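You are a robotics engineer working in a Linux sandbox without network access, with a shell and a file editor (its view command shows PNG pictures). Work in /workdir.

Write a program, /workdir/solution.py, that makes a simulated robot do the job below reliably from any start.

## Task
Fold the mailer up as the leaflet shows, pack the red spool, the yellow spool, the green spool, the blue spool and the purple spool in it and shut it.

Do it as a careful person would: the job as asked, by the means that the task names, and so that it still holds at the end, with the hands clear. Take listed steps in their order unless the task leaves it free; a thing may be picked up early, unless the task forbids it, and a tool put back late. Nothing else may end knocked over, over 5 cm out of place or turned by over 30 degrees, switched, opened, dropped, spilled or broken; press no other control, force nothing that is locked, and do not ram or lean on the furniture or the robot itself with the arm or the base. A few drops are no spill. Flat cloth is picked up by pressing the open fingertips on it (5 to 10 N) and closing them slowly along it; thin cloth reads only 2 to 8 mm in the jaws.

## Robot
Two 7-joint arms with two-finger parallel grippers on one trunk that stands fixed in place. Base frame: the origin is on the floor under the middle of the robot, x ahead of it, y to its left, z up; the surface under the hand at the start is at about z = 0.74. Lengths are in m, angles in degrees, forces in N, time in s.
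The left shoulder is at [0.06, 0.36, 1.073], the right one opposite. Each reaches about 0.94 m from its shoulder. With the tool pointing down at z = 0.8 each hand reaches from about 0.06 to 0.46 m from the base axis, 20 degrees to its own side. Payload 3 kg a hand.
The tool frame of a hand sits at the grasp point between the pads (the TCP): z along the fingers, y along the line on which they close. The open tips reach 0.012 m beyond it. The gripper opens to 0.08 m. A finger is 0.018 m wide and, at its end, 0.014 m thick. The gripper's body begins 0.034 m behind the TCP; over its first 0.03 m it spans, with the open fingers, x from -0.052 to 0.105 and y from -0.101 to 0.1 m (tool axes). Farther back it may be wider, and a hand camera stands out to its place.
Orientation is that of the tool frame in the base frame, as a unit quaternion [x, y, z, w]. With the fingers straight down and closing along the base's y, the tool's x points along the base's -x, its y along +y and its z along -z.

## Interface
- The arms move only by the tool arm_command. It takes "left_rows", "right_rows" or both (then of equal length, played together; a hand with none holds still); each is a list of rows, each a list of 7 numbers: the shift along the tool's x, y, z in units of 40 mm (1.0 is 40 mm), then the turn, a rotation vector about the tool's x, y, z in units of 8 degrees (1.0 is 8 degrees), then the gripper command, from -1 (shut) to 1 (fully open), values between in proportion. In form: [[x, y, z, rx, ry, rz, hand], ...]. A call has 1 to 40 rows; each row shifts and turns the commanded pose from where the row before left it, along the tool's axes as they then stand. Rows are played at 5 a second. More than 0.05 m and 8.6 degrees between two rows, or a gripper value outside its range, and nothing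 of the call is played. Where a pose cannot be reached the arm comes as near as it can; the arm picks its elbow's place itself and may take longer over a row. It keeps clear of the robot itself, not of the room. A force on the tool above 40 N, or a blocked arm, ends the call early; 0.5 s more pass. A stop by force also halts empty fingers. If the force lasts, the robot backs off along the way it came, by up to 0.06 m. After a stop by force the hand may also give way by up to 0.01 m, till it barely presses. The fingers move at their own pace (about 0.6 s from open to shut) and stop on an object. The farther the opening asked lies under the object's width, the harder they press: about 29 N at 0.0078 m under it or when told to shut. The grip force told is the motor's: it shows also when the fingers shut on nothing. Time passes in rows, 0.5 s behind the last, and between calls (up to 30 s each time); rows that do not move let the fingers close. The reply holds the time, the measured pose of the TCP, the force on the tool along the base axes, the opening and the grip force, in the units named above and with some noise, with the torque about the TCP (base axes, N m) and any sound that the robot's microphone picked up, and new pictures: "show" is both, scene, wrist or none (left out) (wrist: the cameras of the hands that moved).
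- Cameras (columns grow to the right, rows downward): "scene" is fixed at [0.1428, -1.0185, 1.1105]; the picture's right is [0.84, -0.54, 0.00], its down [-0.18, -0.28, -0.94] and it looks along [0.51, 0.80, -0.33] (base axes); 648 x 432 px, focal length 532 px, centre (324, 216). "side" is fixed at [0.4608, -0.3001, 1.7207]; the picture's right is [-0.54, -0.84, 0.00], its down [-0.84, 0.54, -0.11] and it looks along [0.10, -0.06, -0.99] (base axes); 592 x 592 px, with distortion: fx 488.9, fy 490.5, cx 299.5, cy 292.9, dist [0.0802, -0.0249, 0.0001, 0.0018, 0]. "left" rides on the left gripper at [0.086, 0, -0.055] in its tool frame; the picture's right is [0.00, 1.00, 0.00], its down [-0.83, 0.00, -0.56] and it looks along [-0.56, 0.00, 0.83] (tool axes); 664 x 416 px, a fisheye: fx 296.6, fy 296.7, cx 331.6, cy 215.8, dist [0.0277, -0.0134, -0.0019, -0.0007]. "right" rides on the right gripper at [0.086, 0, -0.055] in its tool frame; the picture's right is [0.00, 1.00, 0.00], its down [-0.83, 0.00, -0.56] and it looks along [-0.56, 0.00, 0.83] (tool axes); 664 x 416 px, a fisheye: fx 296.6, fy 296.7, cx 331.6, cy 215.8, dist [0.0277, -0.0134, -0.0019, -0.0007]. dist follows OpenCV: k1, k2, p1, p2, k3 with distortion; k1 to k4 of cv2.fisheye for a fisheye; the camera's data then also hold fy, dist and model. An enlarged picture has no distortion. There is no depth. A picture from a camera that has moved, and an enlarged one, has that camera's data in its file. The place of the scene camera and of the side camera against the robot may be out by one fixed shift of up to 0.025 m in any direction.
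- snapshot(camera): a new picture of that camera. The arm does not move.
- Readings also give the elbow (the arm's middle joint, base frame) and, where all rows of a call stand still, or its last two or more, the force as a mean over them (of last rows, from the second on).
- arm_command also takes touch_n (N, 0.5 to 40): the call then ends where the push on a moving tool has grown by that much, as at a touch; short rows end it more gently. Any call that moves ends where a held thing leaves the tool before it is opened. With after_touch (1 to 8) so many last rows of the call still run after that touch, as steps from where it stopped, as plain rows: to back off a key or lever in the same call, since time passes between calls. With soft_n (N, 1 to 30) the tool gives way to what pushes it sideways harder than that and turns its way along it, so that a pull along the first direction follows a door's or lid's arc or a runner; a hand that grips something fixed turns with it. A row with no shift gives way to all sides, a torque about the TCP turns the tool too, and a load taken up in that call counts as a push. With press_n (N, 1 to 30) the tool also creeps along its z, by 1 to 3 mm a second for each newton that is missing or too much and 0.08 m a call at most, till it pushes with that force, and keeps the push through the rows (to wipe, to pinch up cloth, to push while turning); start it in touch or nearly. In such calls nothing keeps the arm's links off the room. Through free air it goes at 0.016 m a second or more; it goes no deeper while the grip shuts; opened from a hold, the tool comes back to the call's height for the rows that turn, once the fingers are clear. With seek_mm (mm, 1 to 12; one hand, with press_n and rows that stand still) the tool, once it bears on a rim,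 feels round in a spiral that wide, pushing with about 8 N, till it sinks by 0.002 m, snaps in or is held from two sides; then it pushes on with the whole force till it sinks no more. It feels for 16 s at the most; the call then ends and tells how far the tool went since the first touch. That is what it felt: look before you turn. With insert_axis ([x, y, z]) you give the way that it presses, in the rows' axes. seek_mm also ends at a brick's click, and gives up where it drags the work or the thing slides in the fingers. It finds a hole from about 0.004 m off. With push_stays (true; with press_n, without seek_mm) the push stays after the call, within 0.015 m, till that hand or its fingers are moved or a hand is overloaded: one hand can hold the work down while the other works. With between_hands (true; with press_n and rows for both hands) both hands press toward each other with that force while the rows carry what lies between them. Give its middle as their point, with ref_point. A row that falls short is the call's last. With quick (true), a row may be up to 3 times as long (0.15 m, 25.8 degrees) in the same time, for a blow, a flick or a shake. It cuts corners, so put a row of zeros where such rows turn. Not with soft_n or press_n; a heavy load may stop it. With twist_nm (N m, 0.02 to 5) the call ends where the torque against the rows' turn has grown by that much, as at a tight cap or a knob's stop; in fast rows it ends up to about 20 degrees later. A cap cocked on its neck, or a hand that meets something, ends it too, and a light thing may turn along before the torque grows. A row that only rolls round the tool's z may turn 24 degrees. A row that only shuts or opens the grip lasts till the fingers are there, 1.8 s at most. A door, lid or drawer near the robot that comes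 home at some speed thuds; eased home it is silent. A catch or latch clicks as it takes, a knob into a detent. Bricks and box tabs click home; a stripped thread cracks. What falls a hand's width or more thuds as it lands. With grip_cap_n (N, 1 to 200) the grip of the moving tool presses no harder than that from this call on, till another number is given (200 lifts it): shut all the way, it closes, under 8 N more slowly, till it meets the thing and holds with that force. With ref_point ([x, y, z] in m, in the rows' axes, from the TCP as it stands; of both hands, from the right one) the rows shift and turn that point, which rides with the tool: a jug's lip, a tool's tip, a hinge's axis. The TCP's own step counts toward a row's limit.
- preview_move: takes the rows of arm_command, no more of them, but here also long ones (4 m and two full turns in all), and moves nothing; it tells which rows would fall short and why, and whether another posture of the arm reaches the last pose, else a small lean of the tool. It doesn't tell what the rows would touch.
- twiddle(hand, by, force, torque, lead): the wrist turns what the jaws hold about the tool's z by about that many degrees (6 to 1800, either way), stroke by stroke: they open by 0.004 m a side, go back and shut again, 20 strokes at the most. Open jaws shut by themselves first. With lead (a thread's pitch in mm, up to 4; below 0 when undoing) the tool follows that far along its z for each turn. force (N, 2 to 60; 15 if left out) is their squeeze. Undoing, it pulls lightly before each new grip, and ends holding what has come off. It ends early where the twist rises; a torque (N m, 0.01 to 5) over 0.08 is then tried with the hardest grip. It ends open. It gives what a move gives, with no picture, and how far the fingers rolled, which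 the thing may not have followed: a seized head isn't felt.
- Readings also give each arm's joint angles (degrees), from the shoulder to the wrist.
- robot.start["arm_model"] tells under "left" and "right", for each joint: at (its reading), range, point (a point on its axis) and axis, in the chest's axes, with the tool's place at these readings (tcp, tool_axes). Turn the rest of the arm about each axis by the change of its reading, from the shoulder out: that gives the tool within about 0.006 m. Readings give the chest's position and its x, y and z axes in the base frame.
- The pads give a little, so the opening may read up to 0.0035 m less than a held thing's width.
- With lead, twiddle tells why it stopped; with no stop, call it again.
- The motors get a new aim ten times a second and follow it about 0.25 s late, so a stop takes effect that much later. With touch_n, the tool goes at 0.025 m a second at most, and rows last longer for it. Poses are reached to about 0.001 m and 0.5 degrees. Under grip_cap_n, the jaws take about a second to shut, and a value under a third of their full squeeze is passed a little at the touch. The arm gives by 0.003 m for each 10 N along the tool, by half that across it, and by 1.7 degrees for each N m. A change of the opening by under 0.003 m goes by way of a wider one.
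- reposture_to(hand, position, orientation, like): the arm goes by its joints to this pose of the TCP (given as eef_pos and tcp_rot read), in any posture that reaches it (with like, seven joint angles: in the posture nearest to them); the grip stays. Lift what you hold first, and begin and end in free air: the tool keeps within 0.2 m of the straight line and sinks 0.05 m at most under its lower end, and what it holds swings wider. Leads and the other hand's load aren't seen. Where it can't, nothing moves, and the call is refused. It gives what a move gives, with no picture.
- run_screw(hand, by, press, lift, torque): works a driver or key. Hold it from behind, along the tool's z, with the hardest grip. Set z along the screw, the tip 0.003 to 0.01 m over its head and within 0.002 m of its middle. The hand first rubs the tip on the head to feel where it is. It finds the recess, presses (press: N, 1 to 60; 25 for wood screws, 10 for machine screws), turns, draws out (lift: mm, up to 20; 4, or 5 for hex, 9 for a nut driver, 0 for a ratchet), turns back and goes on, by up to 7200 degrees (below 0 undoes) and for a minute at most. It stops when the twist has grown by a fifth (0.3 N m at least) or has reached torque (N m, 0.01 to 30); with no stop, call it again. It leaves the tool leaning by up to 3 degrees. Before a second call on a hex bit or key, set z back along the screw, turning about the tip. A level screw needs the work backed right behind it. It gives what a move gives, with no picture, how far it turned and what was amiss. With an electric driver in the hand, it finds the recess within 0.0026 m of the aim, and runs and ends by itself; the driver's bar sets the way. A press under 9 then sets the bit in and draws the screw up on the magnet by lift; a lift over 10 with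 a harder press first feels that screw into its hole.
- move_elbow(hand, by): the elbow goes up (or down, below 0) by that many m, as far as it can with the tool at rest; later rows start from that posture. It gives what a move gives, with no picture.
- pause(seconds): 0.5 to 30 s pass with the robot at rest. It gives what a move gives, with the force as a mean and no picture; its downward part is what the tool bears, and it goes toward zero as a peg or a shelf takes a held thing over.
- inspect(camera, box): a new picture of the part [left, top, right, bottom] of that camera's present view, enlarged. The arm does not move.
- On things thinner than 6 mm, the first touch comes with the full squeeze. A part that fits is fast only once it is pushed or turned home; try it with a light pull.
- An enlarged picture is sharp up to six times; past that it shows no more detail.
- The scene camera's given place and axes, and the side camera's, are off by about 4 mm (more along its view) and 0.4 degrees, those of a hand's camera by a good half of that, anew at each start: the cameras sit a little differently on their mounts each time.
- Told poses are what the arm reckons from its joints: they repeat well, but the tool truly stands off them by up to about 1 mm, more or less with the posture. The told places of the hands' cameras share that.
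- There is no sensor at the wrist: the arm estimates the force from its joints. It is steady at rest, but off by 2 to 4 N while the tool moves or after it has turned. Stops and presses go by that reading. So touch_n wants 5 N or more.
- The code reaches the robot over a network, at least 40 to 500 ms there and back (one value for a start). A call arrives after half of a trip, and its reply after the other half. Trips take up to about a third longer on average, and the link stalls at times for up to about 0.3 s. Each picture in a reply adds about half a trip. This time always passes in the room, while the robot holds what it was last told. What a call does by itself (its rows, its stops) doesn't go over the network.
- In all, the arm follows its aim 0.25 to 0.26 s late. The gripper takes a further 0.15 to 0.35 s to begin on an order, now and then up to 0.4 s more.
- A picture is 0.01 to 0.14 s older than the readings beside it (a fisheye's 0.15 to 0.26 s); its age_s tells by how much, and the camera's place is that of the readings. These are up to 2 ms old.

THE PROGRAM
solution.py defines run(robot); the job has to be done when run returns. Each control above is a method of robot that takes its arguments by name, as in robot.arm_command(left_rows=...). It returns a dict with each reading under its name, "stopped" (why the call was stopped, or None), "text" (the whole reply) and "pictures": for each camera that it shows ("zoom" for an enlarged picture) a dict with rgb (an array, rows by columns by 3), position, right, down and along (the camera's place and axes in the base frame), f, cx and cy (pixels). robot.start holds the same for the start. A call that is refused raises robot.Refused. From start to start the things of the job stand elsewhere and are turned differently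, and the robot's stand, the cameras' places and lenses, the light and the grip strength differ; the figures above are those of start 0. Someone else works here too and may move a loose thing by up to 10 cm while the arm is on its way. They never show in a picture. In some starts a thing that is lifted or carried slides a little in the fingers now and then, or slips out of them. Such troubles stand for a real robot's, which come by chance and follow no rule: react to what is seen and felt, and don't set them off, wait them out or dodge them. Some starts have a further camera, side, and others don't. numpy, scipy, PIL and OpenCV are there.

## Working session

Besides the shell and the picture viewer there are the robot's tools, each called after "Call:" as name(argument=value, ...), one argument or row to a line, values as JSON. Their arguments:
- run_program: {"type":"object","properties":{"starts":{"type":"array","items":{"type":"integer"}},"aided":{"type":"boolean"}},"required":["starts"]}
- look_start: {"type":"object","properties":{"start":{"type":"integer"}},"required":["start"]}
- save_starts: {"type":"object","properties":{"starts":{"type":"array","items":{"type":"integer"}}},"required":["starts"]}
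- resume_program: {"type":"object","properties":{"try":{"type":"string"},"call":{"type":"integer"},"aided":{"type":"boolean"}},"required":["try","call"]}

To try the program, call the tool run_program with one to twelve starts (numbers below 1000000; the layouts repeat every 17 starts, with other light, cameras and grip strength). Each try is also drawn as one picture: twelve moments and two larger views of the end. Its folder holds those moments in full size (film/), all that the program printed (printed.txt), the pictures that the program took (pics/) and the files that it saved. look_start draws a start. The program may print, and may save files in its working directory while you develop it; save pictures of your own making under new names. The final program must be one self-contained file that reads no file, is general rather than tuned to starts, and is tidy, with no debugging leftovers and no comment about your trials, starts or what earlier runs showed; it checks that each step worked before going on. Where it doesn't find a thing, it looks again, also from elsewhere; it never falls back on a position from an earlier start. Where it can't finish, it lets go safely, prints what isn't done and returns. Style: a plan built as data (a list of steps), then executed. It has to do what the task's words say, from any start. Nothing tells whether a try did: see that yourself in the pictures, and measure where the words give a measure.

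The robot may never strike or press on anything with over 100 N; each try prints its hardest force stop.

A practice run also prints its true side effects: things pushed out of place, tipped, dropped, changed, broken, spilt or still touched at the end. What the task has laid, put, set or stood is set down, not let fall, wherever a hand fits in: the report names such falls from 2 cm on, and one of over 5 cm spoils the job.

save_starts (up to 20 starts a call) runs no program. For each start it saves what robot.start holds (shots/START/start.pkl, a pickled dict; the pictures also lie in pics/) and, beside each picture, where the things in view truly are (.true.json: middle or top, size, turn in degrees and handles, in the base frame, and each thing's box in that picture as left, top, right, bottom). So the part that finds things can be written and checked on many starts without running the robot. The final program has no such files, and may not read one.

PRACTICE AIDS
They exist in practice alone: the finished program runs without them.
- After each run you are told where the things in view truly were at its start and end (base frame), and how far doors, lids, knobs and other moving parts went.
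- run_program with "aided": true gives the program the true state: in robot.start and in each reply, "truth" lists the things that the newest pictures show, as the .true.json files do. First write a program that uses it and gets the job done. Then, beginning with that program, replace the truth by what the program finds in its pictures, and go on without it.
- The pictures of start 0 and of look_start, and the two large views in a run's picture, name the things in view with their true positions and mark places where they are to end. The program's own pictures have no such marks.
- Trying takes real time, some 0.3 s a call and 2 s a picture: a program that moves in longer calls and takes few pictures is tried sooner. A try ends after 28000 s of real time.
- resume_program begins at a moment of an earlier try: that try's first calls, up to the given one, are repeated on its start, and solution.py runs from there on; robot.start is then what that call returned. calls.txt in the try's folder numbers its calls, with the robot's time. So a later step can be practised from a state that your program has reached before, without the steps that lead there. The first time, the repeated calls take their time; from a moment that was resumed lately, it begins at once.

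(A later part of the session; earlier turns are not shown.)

```bash
cd /workdir && ls && cat mk lg calls && wc -l src/*
```

```text
calls
e1.py
e10.py
e11.py
e12.py
e13.py
e14.py
e15.py
e16.py
e17.py
e18.py
e19.py
e2.py
e3.py
e4.py
e5.py
e6.py
e7.py
e8.py
e9.py
geo.py
kin.py
lg
lib0.py
loc.py
mk
mont.py
ortho_all.py
pics
pr
runs
shots
sim.py
solution.py
src
start0
tab.py
tmp
#!/bin/sh
cd /workdir; cat src/core.py $(ls src/lib.py 2>/dev/null) src/dev.py $1 > solution.py; python3 -c "exec(open('solution.py').read())"
#!/bin/bash
cat $(ls -d /workdir/runs/${1}* | tail -1)/log.txt | sed 's/  */ /g; s/\[ /[/g; s/\. / /g; s/\.\]/]/g'
#!/bin/sh
d=$(ls -d /workdir/runs/${1:-}* | tail -1); echo $d; tail -n ${2:-40} $d/calls.txt | tr '\n' ';' | sed 's/ s arm_command//g'; echo
  170 src/core.py
   49 src/dev.py
  109 src/lib.py
  328 total
```

```bash
cd /workdir && cat src/core.py src/lib.py src/dev.py
```

```text
import numpy as np
import cv2
from scipy.spatial.transform import Rotation

# Lengths are in mm and angles in degrees. Heights are told from the table.
HANDS = ("left", "right")
OTHER = {"left": "right", "right": "left"}
SIDE = {"left": -1, "right": 1}
TABLE_Z = 740.0
TIP = 12.0            # the fingertips stand this far beyond the TCP
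FINGER_HALF = 9.0     # half a finger's width
FINGER = 14.5         # a finger's thickness at its end
FAST, EASY, SLOW = 40.0, 12.0, 4.5    # mm a row
POSTURE = {"left": [40, 40, 0, 105, 0, 35, 0], "right": [0, 20, 0, 130, 0, 30, -45]}
UP = np.array([0.0, 0.0, 1.0])


class Trouble(Exception):
    """A step could not be done."""


def cos(a):
    return np.cos(np.radians(a))


def sin(a):
    return np.sin(np.radians(a))


def wrap(a):
    return (a + 180) % 360 - 180


def turn(vector):
    return Rotation.from_rotvec(vector, degrees=True).as_matrix()


def tool_axes(yaw, lean):
    """Fingers down, turned by yaw from 'camera toward the robot', the wrist leaning along lean."""
    return turn([-lean[1], lean[0], 0]) @ turn([0, 0, yaw]) @ np.diag([-1.0, 1.0, -1.0])


def aim(tip, yaw=0.0, lean=(0.0, 0.0), opening=0.0, pace=FAST):
    """An aim for a hand: the point between its fingertips, its yaw, lean and opening, and the pace."""
    return np.array([*tip, yaw, *lean, opening, pace], float)


def aim_along(tip, axes, near_yaw, opening, pace=FAST):
    """The aim with these tool axes; of its equal yaws, the one nearest to near_yaw."""
    back = -axes[:, 2]
    flat = np.hypot(*back[:2])
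    lean = back[:2] / max(flat, 1e-9) * np.degrees(np.arctan2(flat, back[2]))
    x = turn([lean[1], -lean[0], 0]) @ axes[:, 0]
    yaw = near_yaw + wrap(np.degrees(np.arctan2(-x[1], -x[0])) - near_yaw)
    return aim(tip, yaw, lean, opening, pace)


def changed(a, z=None, opening=None, pace=None):
    a = a.copy()
    for index, value in ((2, z), (6, opening), (7, pace)):
        if value is not None:
            a[index] = value
    return a


def tcp_of(a):
    axes = tool_axes(a[3], a[4:6])
    return a[:3] - TIP * axes[:, 2], axes


class Arms:
    """Turns lists of aims into rows, and keeps the newest readings."""

    def __init__(self, robot):
        self.robot = robot
        self.reading = dict(robot.start)
        self.aim = {hand: aim([0, 0, 0], 55 * SIDE[hand], opening=self.opening(hand)) for hand in HANDS}
        self.trim(*HANDS)

    def note(self, reply):
        self.reading.update(reply)
        return reply

    def opening(self, hand):
        return 1000 * self.reading[hand + "_opening"]

    def force(self, hand):
        return np.array(self.reading[hand + "_wrist_force"])

    def measured(self, hand):
        """Where the hand is, as an aim."""
        axes = Rotation.from_quat(self.reading[hand + "_tcp_rot"]).as_matrix()
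        tip = 1000 * np.array(self.reading[hand + "_eef_pos"]) + TIP * axes[:, 2] - TABLE_Z * UP
        return aim_along(tip, axes, self.aim[hand][3], self.aim[hand][6])

    def trim(self, *hands):
        """In free air: take the measured pose as the commanded one, which cancels drift."""
        for hand in hands:
            self.aim[hand] = self.measured(hand)

    def move(self, paths, **options):
        """Play {hand: [aim, ...]} together. Returns why it was stopped, or None."""
        tracks = {hand: [self.aim[hand]] for hand in paths}
        for i in range(max(map(len, paths.values()))):
            goals = {hand: path[min(i, len(path) - 1)] for hand, path in paths.items()}
            count = max(self.row_count(tracks[hand][-1], goals[hand]) for hand in paths)
            for hand in paths:
                between = np.linspace(tracks[hand][-1], goals[hand], count + 1)[1:]
                tracks[hand] += [changed(a, opening=goals[hand][6]) for a in between]
        for first in range(0, len(tracks[hand]) - 1, 40):
            parts = {hand: track[first:first + 41] for hand, track in tracks.items()}
            rows = {hand + "_rows": self.rows(part) for hand, part in parts.items()}
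            reply = self.note(self.robot.arm_command(**rows, **options))
            if reply["stopped"]:
                self.trim(*HANDS)
                return reply["stopped"]
            if "out of reach" in reply["text"]:
                self.trim(*parts)
                return "out of reach"
            for hand, part in parts.items():
                self.aim[hand] = changed(part[-1], pace=FAST)
        return None

    @staticmethod
    def row_count(a, b):
        return max(1, int(np.ceil(max(np.linalg.norm(b[:3] - a[:3]) / b[7], np.linalg.norm(b[3:6] - a[3:6]) / 7.6))))

    @staticmethod
    def rows(track):
        rows = []
        for a, b in zip(track, track[1:]):
            (p, axes), (q, next_axes) = tcp_of(a), tcp_of(b)
            twist = Rotation.from_matrix(axes.T @ next_axes).as_rotvec(degrees=True)
            rows.append([float(v) for v in (*axes.T @ (q - p) / 40, *twist / 8, np.clip(b[6] / 40 - 1, -1, 1))])
        return rows

    def unwind(self, hand):
        """In free air: turn a wrist that has flipped over back to its usual side."""
        if abs(self.reading[hand + "_joint angles"][4]) > 90:
            self.note(self.robot.reposture_to(hand=hand, position=self.reading[hand + "_eef_pos"],
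                                              orientation=self.reading[hand + "_tcp_rot"], like=POSTURE[hand]))
            self.trim(hand)

    def wait(self, seconds):
        self.note(self.robot.pause(seconds=seconds))


class Frame:
    """The mailer's own axes: from the middle of its floor, y toward the lid, x to the right."""

    def __init__(self, x, y, heading):
        self.pose = np.array([x, y, heading], float)
        self.heading = heading
        self.origin = np.array([x, y, 0.0])
        self.axes = turn([0, 0, heading - 90])

    def to_base(self, points):
        return self.origin + np.asarray(points, float) @ self.axes.T

    def from_base(self, points):
        return (points - self.origin) @ self.axes

    def aim(self, point, yaw, lean=(0, 0), opening=0.0, pace=FAST, contact=(0, 0)):
        """Aim that puts the fingertip's point contact (told for the upright hand) at point.

        The hand's camera stands toward the mailer's front at yaw 0, and to its right at yaw 90.
        """
        lean = self.axes[:2, :2] @ lean
        offset = turn([-lean[1], lean[0], 0]) @ self.axes @ [*contact, 0]
        return aim(self.to_base(point) - offset, self.heading + yaw, lean, opening, pace)


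class Crease:
    """A crease that lies on the table: a point of it, the way out to the panel's edge, and how far that is."""

    def __init__(self, point, out, length):
        self.point, self.out, self.length = np.array(point, float), np.array(out, float), length

    def aim(self, frame, yaw, r, z, pace=SLOW, reach=FINGER_HALF, lean=0.0):
        return frame.aim((*self.point + r * self.out, z), yaw, lean * self.out, pace=pace, contact=-reach * self.out)


def hold(A, fr, hand, x, y, lean=12, yaw=90, over=60):
    s = SIDE[hand]
    at = lambda z, pace: fr.aim((x, y, z), yaw * s, lean=(lean * s, 0), pace=pace, contact=(FINGER_HALF * s, 0))
    A.move({hand: [changed(A.aim[hand], z=over), at(over, FAST), at(12, 25)]})
    A.trim(hand)
    A.move({hand: [at(-5, SLOW)]})


def lift_edge(A, fr, hand, crease, yaw, reach=FINGER_HALF, top=55, bite=4.5):
    L = crease.length
    at = lambda r, z, pace=SLOW: crease.aim(fr, yaw, r, z, pace, reach)
    A.move({hand: [changed(A.aim[hand], z=60), at(L + 6, 60, FAST), at(L + 6, 6, 30)]})
    A.trim(hand)
    R = L - bite
    A.move({hand: [at(L + 4, -.3), at(R, -.3), at(R, -.3)] + [at(R * cos(a), R * sin(a) - .3) for a in np.arange(5, top + 1, 5)]})


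def fold_over(A, fr, hand, crease, yaw, end, reach=FINGER_HALF, top=55):
    L = crease.length
    at = lambda r, z, pace=EASY: crease.aim(fr, yaw, r, z, pace, reach)
    path = [at((L + 5) * cos(a), max(2, L * sin(a) - 5)) for a in (top - 12, top - 28, 10)]
    path += [at((L - 2) * cos(a), max(2, L * sin(a) - 10)) for a in np.arange(20, 91, 10)]
    R = L - 10
    path += [at(R * cos(a) + 1.4 * sin(a), 1.4 + R * sin(a) - 1.4 * cos(a)) for a in np.linspace(90, end, int((end - 90) / 8) + 2)[1:]]
    A.move({hand: path})


def fold_ear(A, fr, hand, e, end=165, wait=0):
    """e: -1 front, +1 back."""
    s = SIDE[hand]
    def round_(a, z=8, pace=EASY, R=33):
        u, v = R * sin(a) - 1.4 * cos(a), R * cos(a) + 1.4 * sin(a)
        lean = s * np.interp(a, [70, 130], [15, 0]), e * 17
        return fr.aim((s * (91.5 - u), e * (63.2 + v), z + 6), 90 * s, lean, pace=pace, contact=(s * 9 * np.clip((a - 90) / 20, -1, 1), -e * FINGER))
    A.move({hand: [changed(A.aim[hand], z=65), round_(-35, 60, FAST, 45), round_(-35, 8, 30, 45)] + [round_(a) for a in (0, 20, 45, 70, 110, 130, 150, end) if a <= end]})
    state(A, fr, ' swept', hand)
    if wait: A.wait(wait)
    A.move({hand: [round_(a) for a in (140, 110, 70, 50) if a < end] + [round_(50, 60, FAST)]})
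    state(A, fr, ' ear', hand)


class Fold:
    """A crease in the air: a point of it, its direction, the way out along the flat panel, and the way it folds."""

    def __init__(self, frame, point, along, out, inward, slant, yaw):
        self.frame, self.point, self.along, self.out, self.inward = frame, point, along, out, inward
        self.slant, self.yaw = slant, yaw

    def aim(self, angle, radius, opening, ahead=0.0, pace=EASY):
        panel = self.out * cos(angle) + self.inward * sin(angle)
        normal = self.inward * cos(angle) - self.out * sin(angle)
        z = -self.along * cos(self.slant) - panel * sin(self.slant)
        x = panel * cos(self.slant) - self.along * sin(self.slant)
        tip = self.frame.to_base(self.point + radius * panel + ahead * normal)
        return aim_along(tip, self.frame.axes @ np.c_[x, np.cross(z, x), z], self.yaw, opening, pace)


ACROSS = np.array([1.0, 0, 0])
def lid_axes(back, lid):
    out = np.array([0, cos(back + lid), sin(back + lid)])
    return np.array([0, 66.5 + 45.5 * cos(back), 1.4 + 45.5 * sin(back)]), out, np.cross(ACROSS, out)

def wing_fold(fr, hand, back, lid):
    s = SIDE[hand]; hinge, out, inward = lid_axes(back, lid)
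    return Fold(fr, hinge + 80 * out + 87 * s * ACROSS, out, s * ACROSS, inward, 60, 30 * s)

def flap_fold(fr, back, lid):
    hinge, out, inward = lid_axes(back, lid)
    return Fold(fr, hinge + 123 * out + 48 * ACROSS, ACROSS, out, inward, 55, -20)

def hold_floor(A, fr, hand, x=50, y=-30):
    s = SIDE[hand]; at = lambda z, pace: fr.aim((s * x, y, z), 0, pace=pace)
    A.move({hand: [changed(A.aim[hand], z=max(70, A.aim[hand][2])), at(70, FAST), at(12, 25)]}); A.trim(hand)
    A.move({hand: [at(-7.5, SLOW)]})

def J(A,h): return np.array(A.reading[h+'_joint angles']).round()
def lid_now():
    b,l=TR.get('mailer back wall',{}).get('now',0),TR.get('mailer lid',{}).get('now',0)
    if 'mailer back wall' not in FRESH and 'mailer lid' in FRESH:
        p=true_frame().from_base(np.array(TR['mailer lid']['pivot'])*1e3-TABLE_Z*UP); b=np.degrees(np.arctan2(p[2]-1.4,p[1]-66.5))
    return b,l


def hold_front(A, fr, hand='left', x=-40):
    at = lambda z, pace: fr.aim((x, -68, z), 0, (0, -35), pace=pace)
    A.move({hand: [at(85, FAST), at(56, 25)]}); A.trim(hand)
    A.move({hand: [at(39, SLOW)]})

def turn_panel(A, fr, hand, f, end=112, rest=66, hold=2):
    A.move({hand: [f.aim(a, 26, 0) for a in np.linspace(0, end, 17)[1:]]}); state(A, fr, ' turned', hand)
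    A.wait(hold)
    A.move({hand: [f.aim(a, 26, 0) for a in np.linspace(end, rest, 8)[1:]] + [f.aim(rest, 26, 25)] * 3 + [f.aim(rest, 55, 25)]}); state(A, fr, ' let go', hand)

def flatten(A, fr, hand, f):
    A.move({hand: [f.aim(a, 55, 34, 9) for a in np.linspace(66, 0, 10)[1:]]})
    A.move({hand: [f.aim(0, 25, 34, 9), f.aim(0, -16, 34, 9, 6)]}); state(A, fr, ' pushed', hand)
    A.move({hand: [f.aim(0, -16, 0, 1.5)] * 5}); state(A, fr, ' flat', hand)

# ---- development helpers (aided) ----
np.set_printoptions(precision=1,suppress=True,linewidth=200)
QUIET=['mailer '+k for k in ('front wall','inner wall','wall top','left side','right side','left front ear','right front ear','left back ear','right back ear')]; TR={}; FRESH=[]; LOG=[]
def log(*a):
    s=' '.join(str(x) for x in a)
    if globals().get('LOCAL'): print(s)
    else: open('log.txt','a').write(s+'\n')
def _take(r):
    if r.get('truth'):
        FRESH[:]=[t['name'] for t in r['truth']]
        for t in r['truth']: TR[t['name']]=t
_note=Arms.note
def note(self,r):
    _take(r)
    if r.get('stopped') and 'as was asked' not in r['stopped']: log('  STOP',r['stopped'][:200])
    extra=[l for l in r.get('text','').split('\n') if l and not l.startswith(('t:','left_','right_','chest','left joints','right joints','stopped in','stops so far')) and 'times; it has' not in l]
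    if extra: log('  TEXT',' / '.join(extra)[:300])
    _note(self,r)
    if r.get('stopped') and 'as was asked' not in r['stopped'] and not globals().get('GO_ON'): raise Trouble('stop')
    if 'out of reach' in r.get('text','') and not globals().get('GO_ON'): raise Trouble('reach')
    return r
Arms.note=note
def true_frame():
    m=TR['mailer']; c=np.array(m['centre'][:2])*1e3; a=m['yaw']
    ref={'back wall':(0,66.5),'front wall':(0,-66.5),'left side':(-91.5,0),'right side':(91.5,0)}
    R=turn([0,0,a])[:2,:2]
    cs=[c]+[np.array(TR['mailer '+k]['pivot'][:2])*1e3-R@v for k,v in ref.items() if 'mailer '+k in FRESH and 'pivot' in TR['mailer '+k]]
    return Frame(*np.mean(cs,0),a+90)
def angles():
    m=TR.get('mailer')
    if not m: return ''
    return ' '.join(f"{''.join(w[0] for w in k.split()[1:])}={v['now']:.0f}" for k,v in sorted(TR.items()) if 'now' in v and k in FRESH and abs(v['now'])>.6 and not (k in QUIET and abs(v['now']-90)<2.5))+(f" (bw{lid_now()[0]:.0f})" if 'mailer back wall' not in FRESH else '')+f" |{m['centre'][0]*1e3:.0f},{m['centre'][1]*1e3:.0f},{m['centre'][2]*1e3-740:.0f} y{m['yaw']:.0f} t{m['tilt']}"
def state(arms,fr,tag,*hands):
    log(f"{arms.reading['t']:.1f} {tag}: {angles()}",*[f"{h[0]}@{fr.from_base(arms.measured(h)[:3])} d{(arms.measured(h)-arms.aim[h])[:3]@fr.axes} F{(arms.force(h)@fr.axes).round()} o{arms.opening(h):.0f}" for h in hands])
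_CAM={}
def zoom(arms,cam,p,half):
    if globals().get('LOCAL'): return
    if cam not in _CAM: _CAM[cam]=arms.robot.start['pictures'].get(cam) or arms.robot.snapshot(camera=cam)['pictures'][cam]
    c=_CAM[cam]; d=(np.array(p)+TABLE_Z*UP)/1e3-c['position']; z=d@c['along']; u=d@c['right']/z*c['f']+c['cx']; v=d@c['down']/z*c['f']+c['cy']; w=half/1e3/z*c['f']; Hh,Ww=c['rgb'].shape[:2]; k=Hh/Ww
    arms.robot.inspect(camera=cam,box=[int(max(0,u-w)),int(max(0,v-w*k)),int(min(Ww,u+w)),int(min(Hh,v+w*k))])
def run(robot):
    import traceback
    try: main(robot)
    except Trouble as e: log('TROUBLE',e,[(f.name,f.lineno) for f in traceback.extract_tb(e.__traceback__)])
    except Exception: log(traceback.format_exc()[-600:])
def wzoom(arms,hand,p,w=60):
    c=arms.robot.snapshot(camera=hand)['pictures'][hand]; d=(np.array(p)+TABLE_Z*UP)/1e3-c['position']; q=np.array([d@c['right'],d@c['down']]); r=np.hypot(*q); u,v=q/r*np.arctan2(r,d@c['along'])*c['f']+[c['cx'],c['cy']]
    arms.robot.inspect(camera=hand,box=[int(max(0,u-w)),int(max(0,v-w*.63)),int(min(664,u+w)),int(min(416,v+w*.63))])
```

```bash
cd /workdir && for f in e8 e9 e11 e14; do echo "#### $f"; cat $f.py; done
```

```text
#### e8
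def run(robot):
    A=Arms(robot); _take(robot.start); fr=true_frame()
    g=lambda f,h,gap,z,pace=FAST:f.aim((SIDE[h]*(145.5+gap),0,z),90*SIDE[h],opening=70,pace=pace)
    A.move({'right':[changed(A.aim['right'],z=50),g(fr,'right',5,50),g(fr,'right',5,8)],'left':[A.aim['left'],g(fr,'left',5,50),g(fr,'left',5,8)]}); state(A,fr,'hover',*HANDS); A.trim(*HANDS)
    A.move({h:[g(fr,h,5,.7,SLOW),g(fr,h,-2,.7,3)] for h in HANDS}); state(A,fr,'sq',*HANDS)
    to=Frame(470,-200,0); mid=Frame(*(fr.pose+to.pose)/2)
    for a,b in((fr,mid),(mid,to)):
        A.move({h:[g(Frame(*p),h,-2,.7) for p in np.linspace(a.pose,b.pose,11)[1:]] for h in HANDS}); state(A,b,'carry',*HANDS)
    A.move({h:[g(to,h,6,.7,SLOW),g(to,h,6,50)] for h in HANDS}); state(A,to,'rel',*HANDS)
    fr=true_frame(); log(fr.pose)
    def hold(h,x,y):
        s=SIDE[h]; at=lambda z,p:fr.aim((x,y,z),90*s,lean=(12*s,0),pace=p,contact=(6*s,0))
        A.move({h:[changed(A.aim[h],z=50),at(50,FAST),at(10,20),at(-5,SLOW)]}); state(A,fr,'hold',h)
    def stroke(tag,h,hinge,n,L,yaw,reach,top,dl,z0=-.3,o=0,roll=0):
        hinge=np.array(hinge,float); n=np.array(n,float); fr=true_frame()
        at=lambda r,z,p=SLOW:fr.aim((*(hinge+n*r),z),yaw,lean=n*roll,contact=-n*reach,opening=o,pace=p)
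        A.move({h:[at(L+7,50,FAST),at(L+7,6,FAST)]}); A.trim(h)
        A.move({h:[at(L+4,z0),at(L-dl,z0),at(L-dl,z0)]+[at((L-dl)*cos(a),z0+(L-dl)*sin(a)) for a in np.arange(5,top+1,5)]}); state(A,fr,tag,h)
        zoom(A,'scene',A.measured(h)[:3],70)
        A.move({h:[at((L+4)*cos(a),(L-dl)*sin(a)+3,EASY) for a in (top*.66,top*.33,0)]+[at(L+7,50,FAST)]}); state(A,fr,' rel')
    hold('left',-40,0); stroke('A side','right',(91.5,0),(1,0),45,90,9,50,6)
    hold('left',-60,185); stroke('B wing','right',(87,185),(1,0),37.3,0,-30,50,3.5,o=60,roll=4,z0=.7)
    A.move({'left':[changed(A.aim['left'],z=50),fr.aim((-150,185,50),-90)]})
    hold('right',60,185); stroke('A wing','left',(-87,185),(-1,0),37.3,-90,9,50,4.5)
    hold('right',50,0); stroke('C side','left',(-91.5,0),(-1,0),45,0,14.5,50,3.5)
#### e9
def front(A):
    fr=true_frame(); h='right'
    A.move({h:[changed(A.aim[h],z=60),fr.aim((100,-150,60),90),fr.aim((15,-185,60),90)]})
    hold(A,fr,'left',-60,35,0); fr=true_frame(); state(A,fr,'hold','left')
    c=Crease((15,-66.5),(0,-1),95.5); L=95.5
    at=lambda r,z,pace=SLOW:c.aim(fr,90,r,z,pace,FINGER)
    A.move({h:[at(L+6,6,30)]}); A.trim(h)
    R=lambda a:L-4.5-.08*a
    A.move({h:[at(L+4,-.3),at(R(0),-.3),at(R(0),-.3)]+[at(R(a)*cos(a),R(a)*sin(a)-.3,6) for a in np.arange(3,61,3)]}); state(A,fr,'lift',h)
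    if TR['mailer front wall']['now']<20: return
    A.move({h:[at((L+6)*cos(a),L*sin(a)-5,EASY) for a in (50,35,20)]}); state(A,fr,'rel',h)
    hold(A,fr,'left',-75,100); fr=true_frame(); state(A,fr,'hold','left')
    lead=lambda y,z,o=50,pace=8:fr.aim((0,y-FINGER-o/2,z),90,opening=o,pace=pace)
    A.move({h:[lead(-190,25,0,FAST),lead(-165,25)]})
    for P in ([(-150,28),(-135,48),(-118,64),(-97,75)],[(-80,79),(-66,79)],[(-45,75)],[(-28,64),(-20,49)],[(-22,35)],[(-25,17)]):
        A.move({h:[lead(*p) for p in P]}); state(A,fr,str(P[-1]),h)
    zoom(A,'scene',fr.to_base((0,-50,30)),120)
    for o in (30,18,9):
        A.move({h:[fr.aim((0,-63,17),90,opening=o)]}); state(A,fr,f'o{o}',h); log(A.reading['right_finger_force'])
    A.move({h:[fr.aim((0,-63,17),90,opening=30)]}); state(A,fr,f'open',h)
def run(robot):
    A=Arms(robot); _take(robot.start); fr=true_frame()
    for h in ('right','left'):
        s=SIDE[h]; c=Crease((91.5*s,0),(s,0),45)
        if h=='left': A.move({'left':[changed(A.aim['left'],z=60),fr.aim((-150,0,60),-90)]})
        hold(A,fr,OTHER[h],-s*50,0); fr=true_frame()
        lift_edge(A,fr,h,c,90*s); state(A,fr,'lift',h)
        if TR[f'mailer {h} side']['now']<20: return
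        fold_over(A,fr,h,c,90*s,142); state(A,fr,'over',*HANDS)
        A.wait(8 if h=='left' else 3); state(A,fr,'held',h)
        A.move({h:[c.aim(fr,90*s,35*cos(a),35*sin(a),EASY) for a in (120,100,80,50)]+[c.aim(fr,90*s,25,60,FAST)]}); state(A,fr,'rest',h)
    for h in ('left','right'):
        s=SIDE[h]
        if h=='right':
            A.move({'right':[changed(A.aim['right'],z=65),fr.aim((130,100,65),90)]}); hold(A,fr,OTHER[h],-s*55,0)
        fr=true_frame()
        for e in (1,-1): fold_ear(A,fr,h,e,165,2*(e<0))
    front(A)
#### e11
def front(A):
    fr=true_frame(); h='right'
    A.move({h:[changed(A.aim[h],z=60),fr.aim((100,-150,60),90),fr.aim((15,-185,60),90)]})
    hold(A,fr,'left',-60,35,0); fr=true_frame(); state(A,fr,'hold','left')
    c=Crease((15,-66.5),(0,-1),95.5); L=95.5
    at=lambda r,z,pace=SLOW:c.aim(fr,90,r,z,pace,FINGER)
    A.move({h:[at(L+6,6,30)]}); A.trim(h)
    R=lambda a:L-4.5-.08*a
    A.move({h:[at(L+4,-.3),at(R(0),-.3),at(R(0),-.3)]+[at(R(a)*cos(a),R(a)*sin(a)-.3,6) for a in np.arange(3,61,3)]}); state(A,fr,'lift',h)
    if TR['mailer front wall']['now']<20: return
    A.move({h:[at((L+6)*cos(a),L*sin(a)-5,EASY) for a in (50,35,20)]}); state(A,fr,'rel',h)
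    hold(A,fr,'left',-75,100); fr=true_frame(); state(A,fr,'hold','left')
    lead=lambda y,z,o=50,pace=8:fr.aim((0,y-FINGER-o/2,z),90,opening=o,pace=pace)
    A.move({h:[lead(-190,18,0,FAST),lead(-165,18)]})
    for P in ([(-157,20),(-147,40),(-130,58),(-114,68),(-95,74)],[(-80,78),(-66,79)],[(-45,75)],[(-28,64)],[(-20,49)],[(-22,35)],[(-25,17)]):
        stop=A.move({h:[lead(*p) for p in P]},**({'touch_n':18} if P[0][1]<40 and len(P)==1 else {})); state(A,fr,str(P[-1]),h)
        if stop: return
    zoom(A,'scene',fr.to_base((0,-50,30)),120)
    for o in (30,18,12,7):
        A.move({h:[fr.aim((0,-63,17),90,opening=o)]}); state(A,fr,f'o{o}',h); log(A.reading['right_finger_force'])
    A.move({h:[fr.aim((0,-63,17),90,opening=30)]}); state(A,fr,f'open',h)
def main(robot):
    A=Arms(robot); _take(robot.start); fr=true_frame()
    A.move({'right':[changed(A.aim['right'],z=25)]}); A.trim('right')
    for h in ('left','right'):
        s=SIDE[h]
        if h=='right':
            A.move({'right':[changed(A.aim['right'],z=65),fr.aim((130,100,65),90)]})
        hold(A,fr,OTHER[h],-s*70,0,over=60 if h=='right' else 15)
        fr=true_frame()
        for e in (1,-1): fold_ear(A,fr,h,e,165 if e>0 else 125+8*s,2*(e>0))
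    front(A)
#### e14
def main(robot):
    A=Arms(robot); _take(robot.start); fr=true_frame(); h='right'
    back=lambda y,z,o,pace=SLOW:fr.aim((0,y+o/2,z),90,opening=o,pace=pace)
    A.move({h:[back(*p) for p in ((-73,49,38),(-72,40,38),(-68.5,28,38),(-68,21,31),(-68,7,31))]}); state(A,fr,'down',h)
    for p in ((-68,7,22),(-66,8,6)):
        A.move({h:[back(*p)]*3}); state(A,fr,str(p),h)
    if A.opening(h)>12:
        for p in ((-70,6,26),(-66,6,0)):
            A.move({h:[back(*p)]*3}); state(A,fr,str(p),h)
        if A.opening(h)>12: return
    A.move({h:[back(-78,9.5,30)]*3+[back(-78,62,30,25)]}); A.trim(h); fr=true_frame(); state(A,fr,'up',h)
    zoom(A,'scene',fr.to_base((60,-55,30)),60)
    A.move({h:[back(-62,62,0)]*4+[back(-62,54,0)]}); state(A,fr,'over',h)
    for z in (47,44,41,38):
        A.move({h:[back(-62,z,0)]}); state(A,fr,f'seat{z}',h)
    A.move({h:[back(-62,62,0,EASY)]}); A.trim(h); state(A,fr,'seated',h)
    zoom(A,'scene',fr.to_base((60,-55,30)),60)
    log(A.reading['right_joint angles'],A.reading['left_joint angles'])
```

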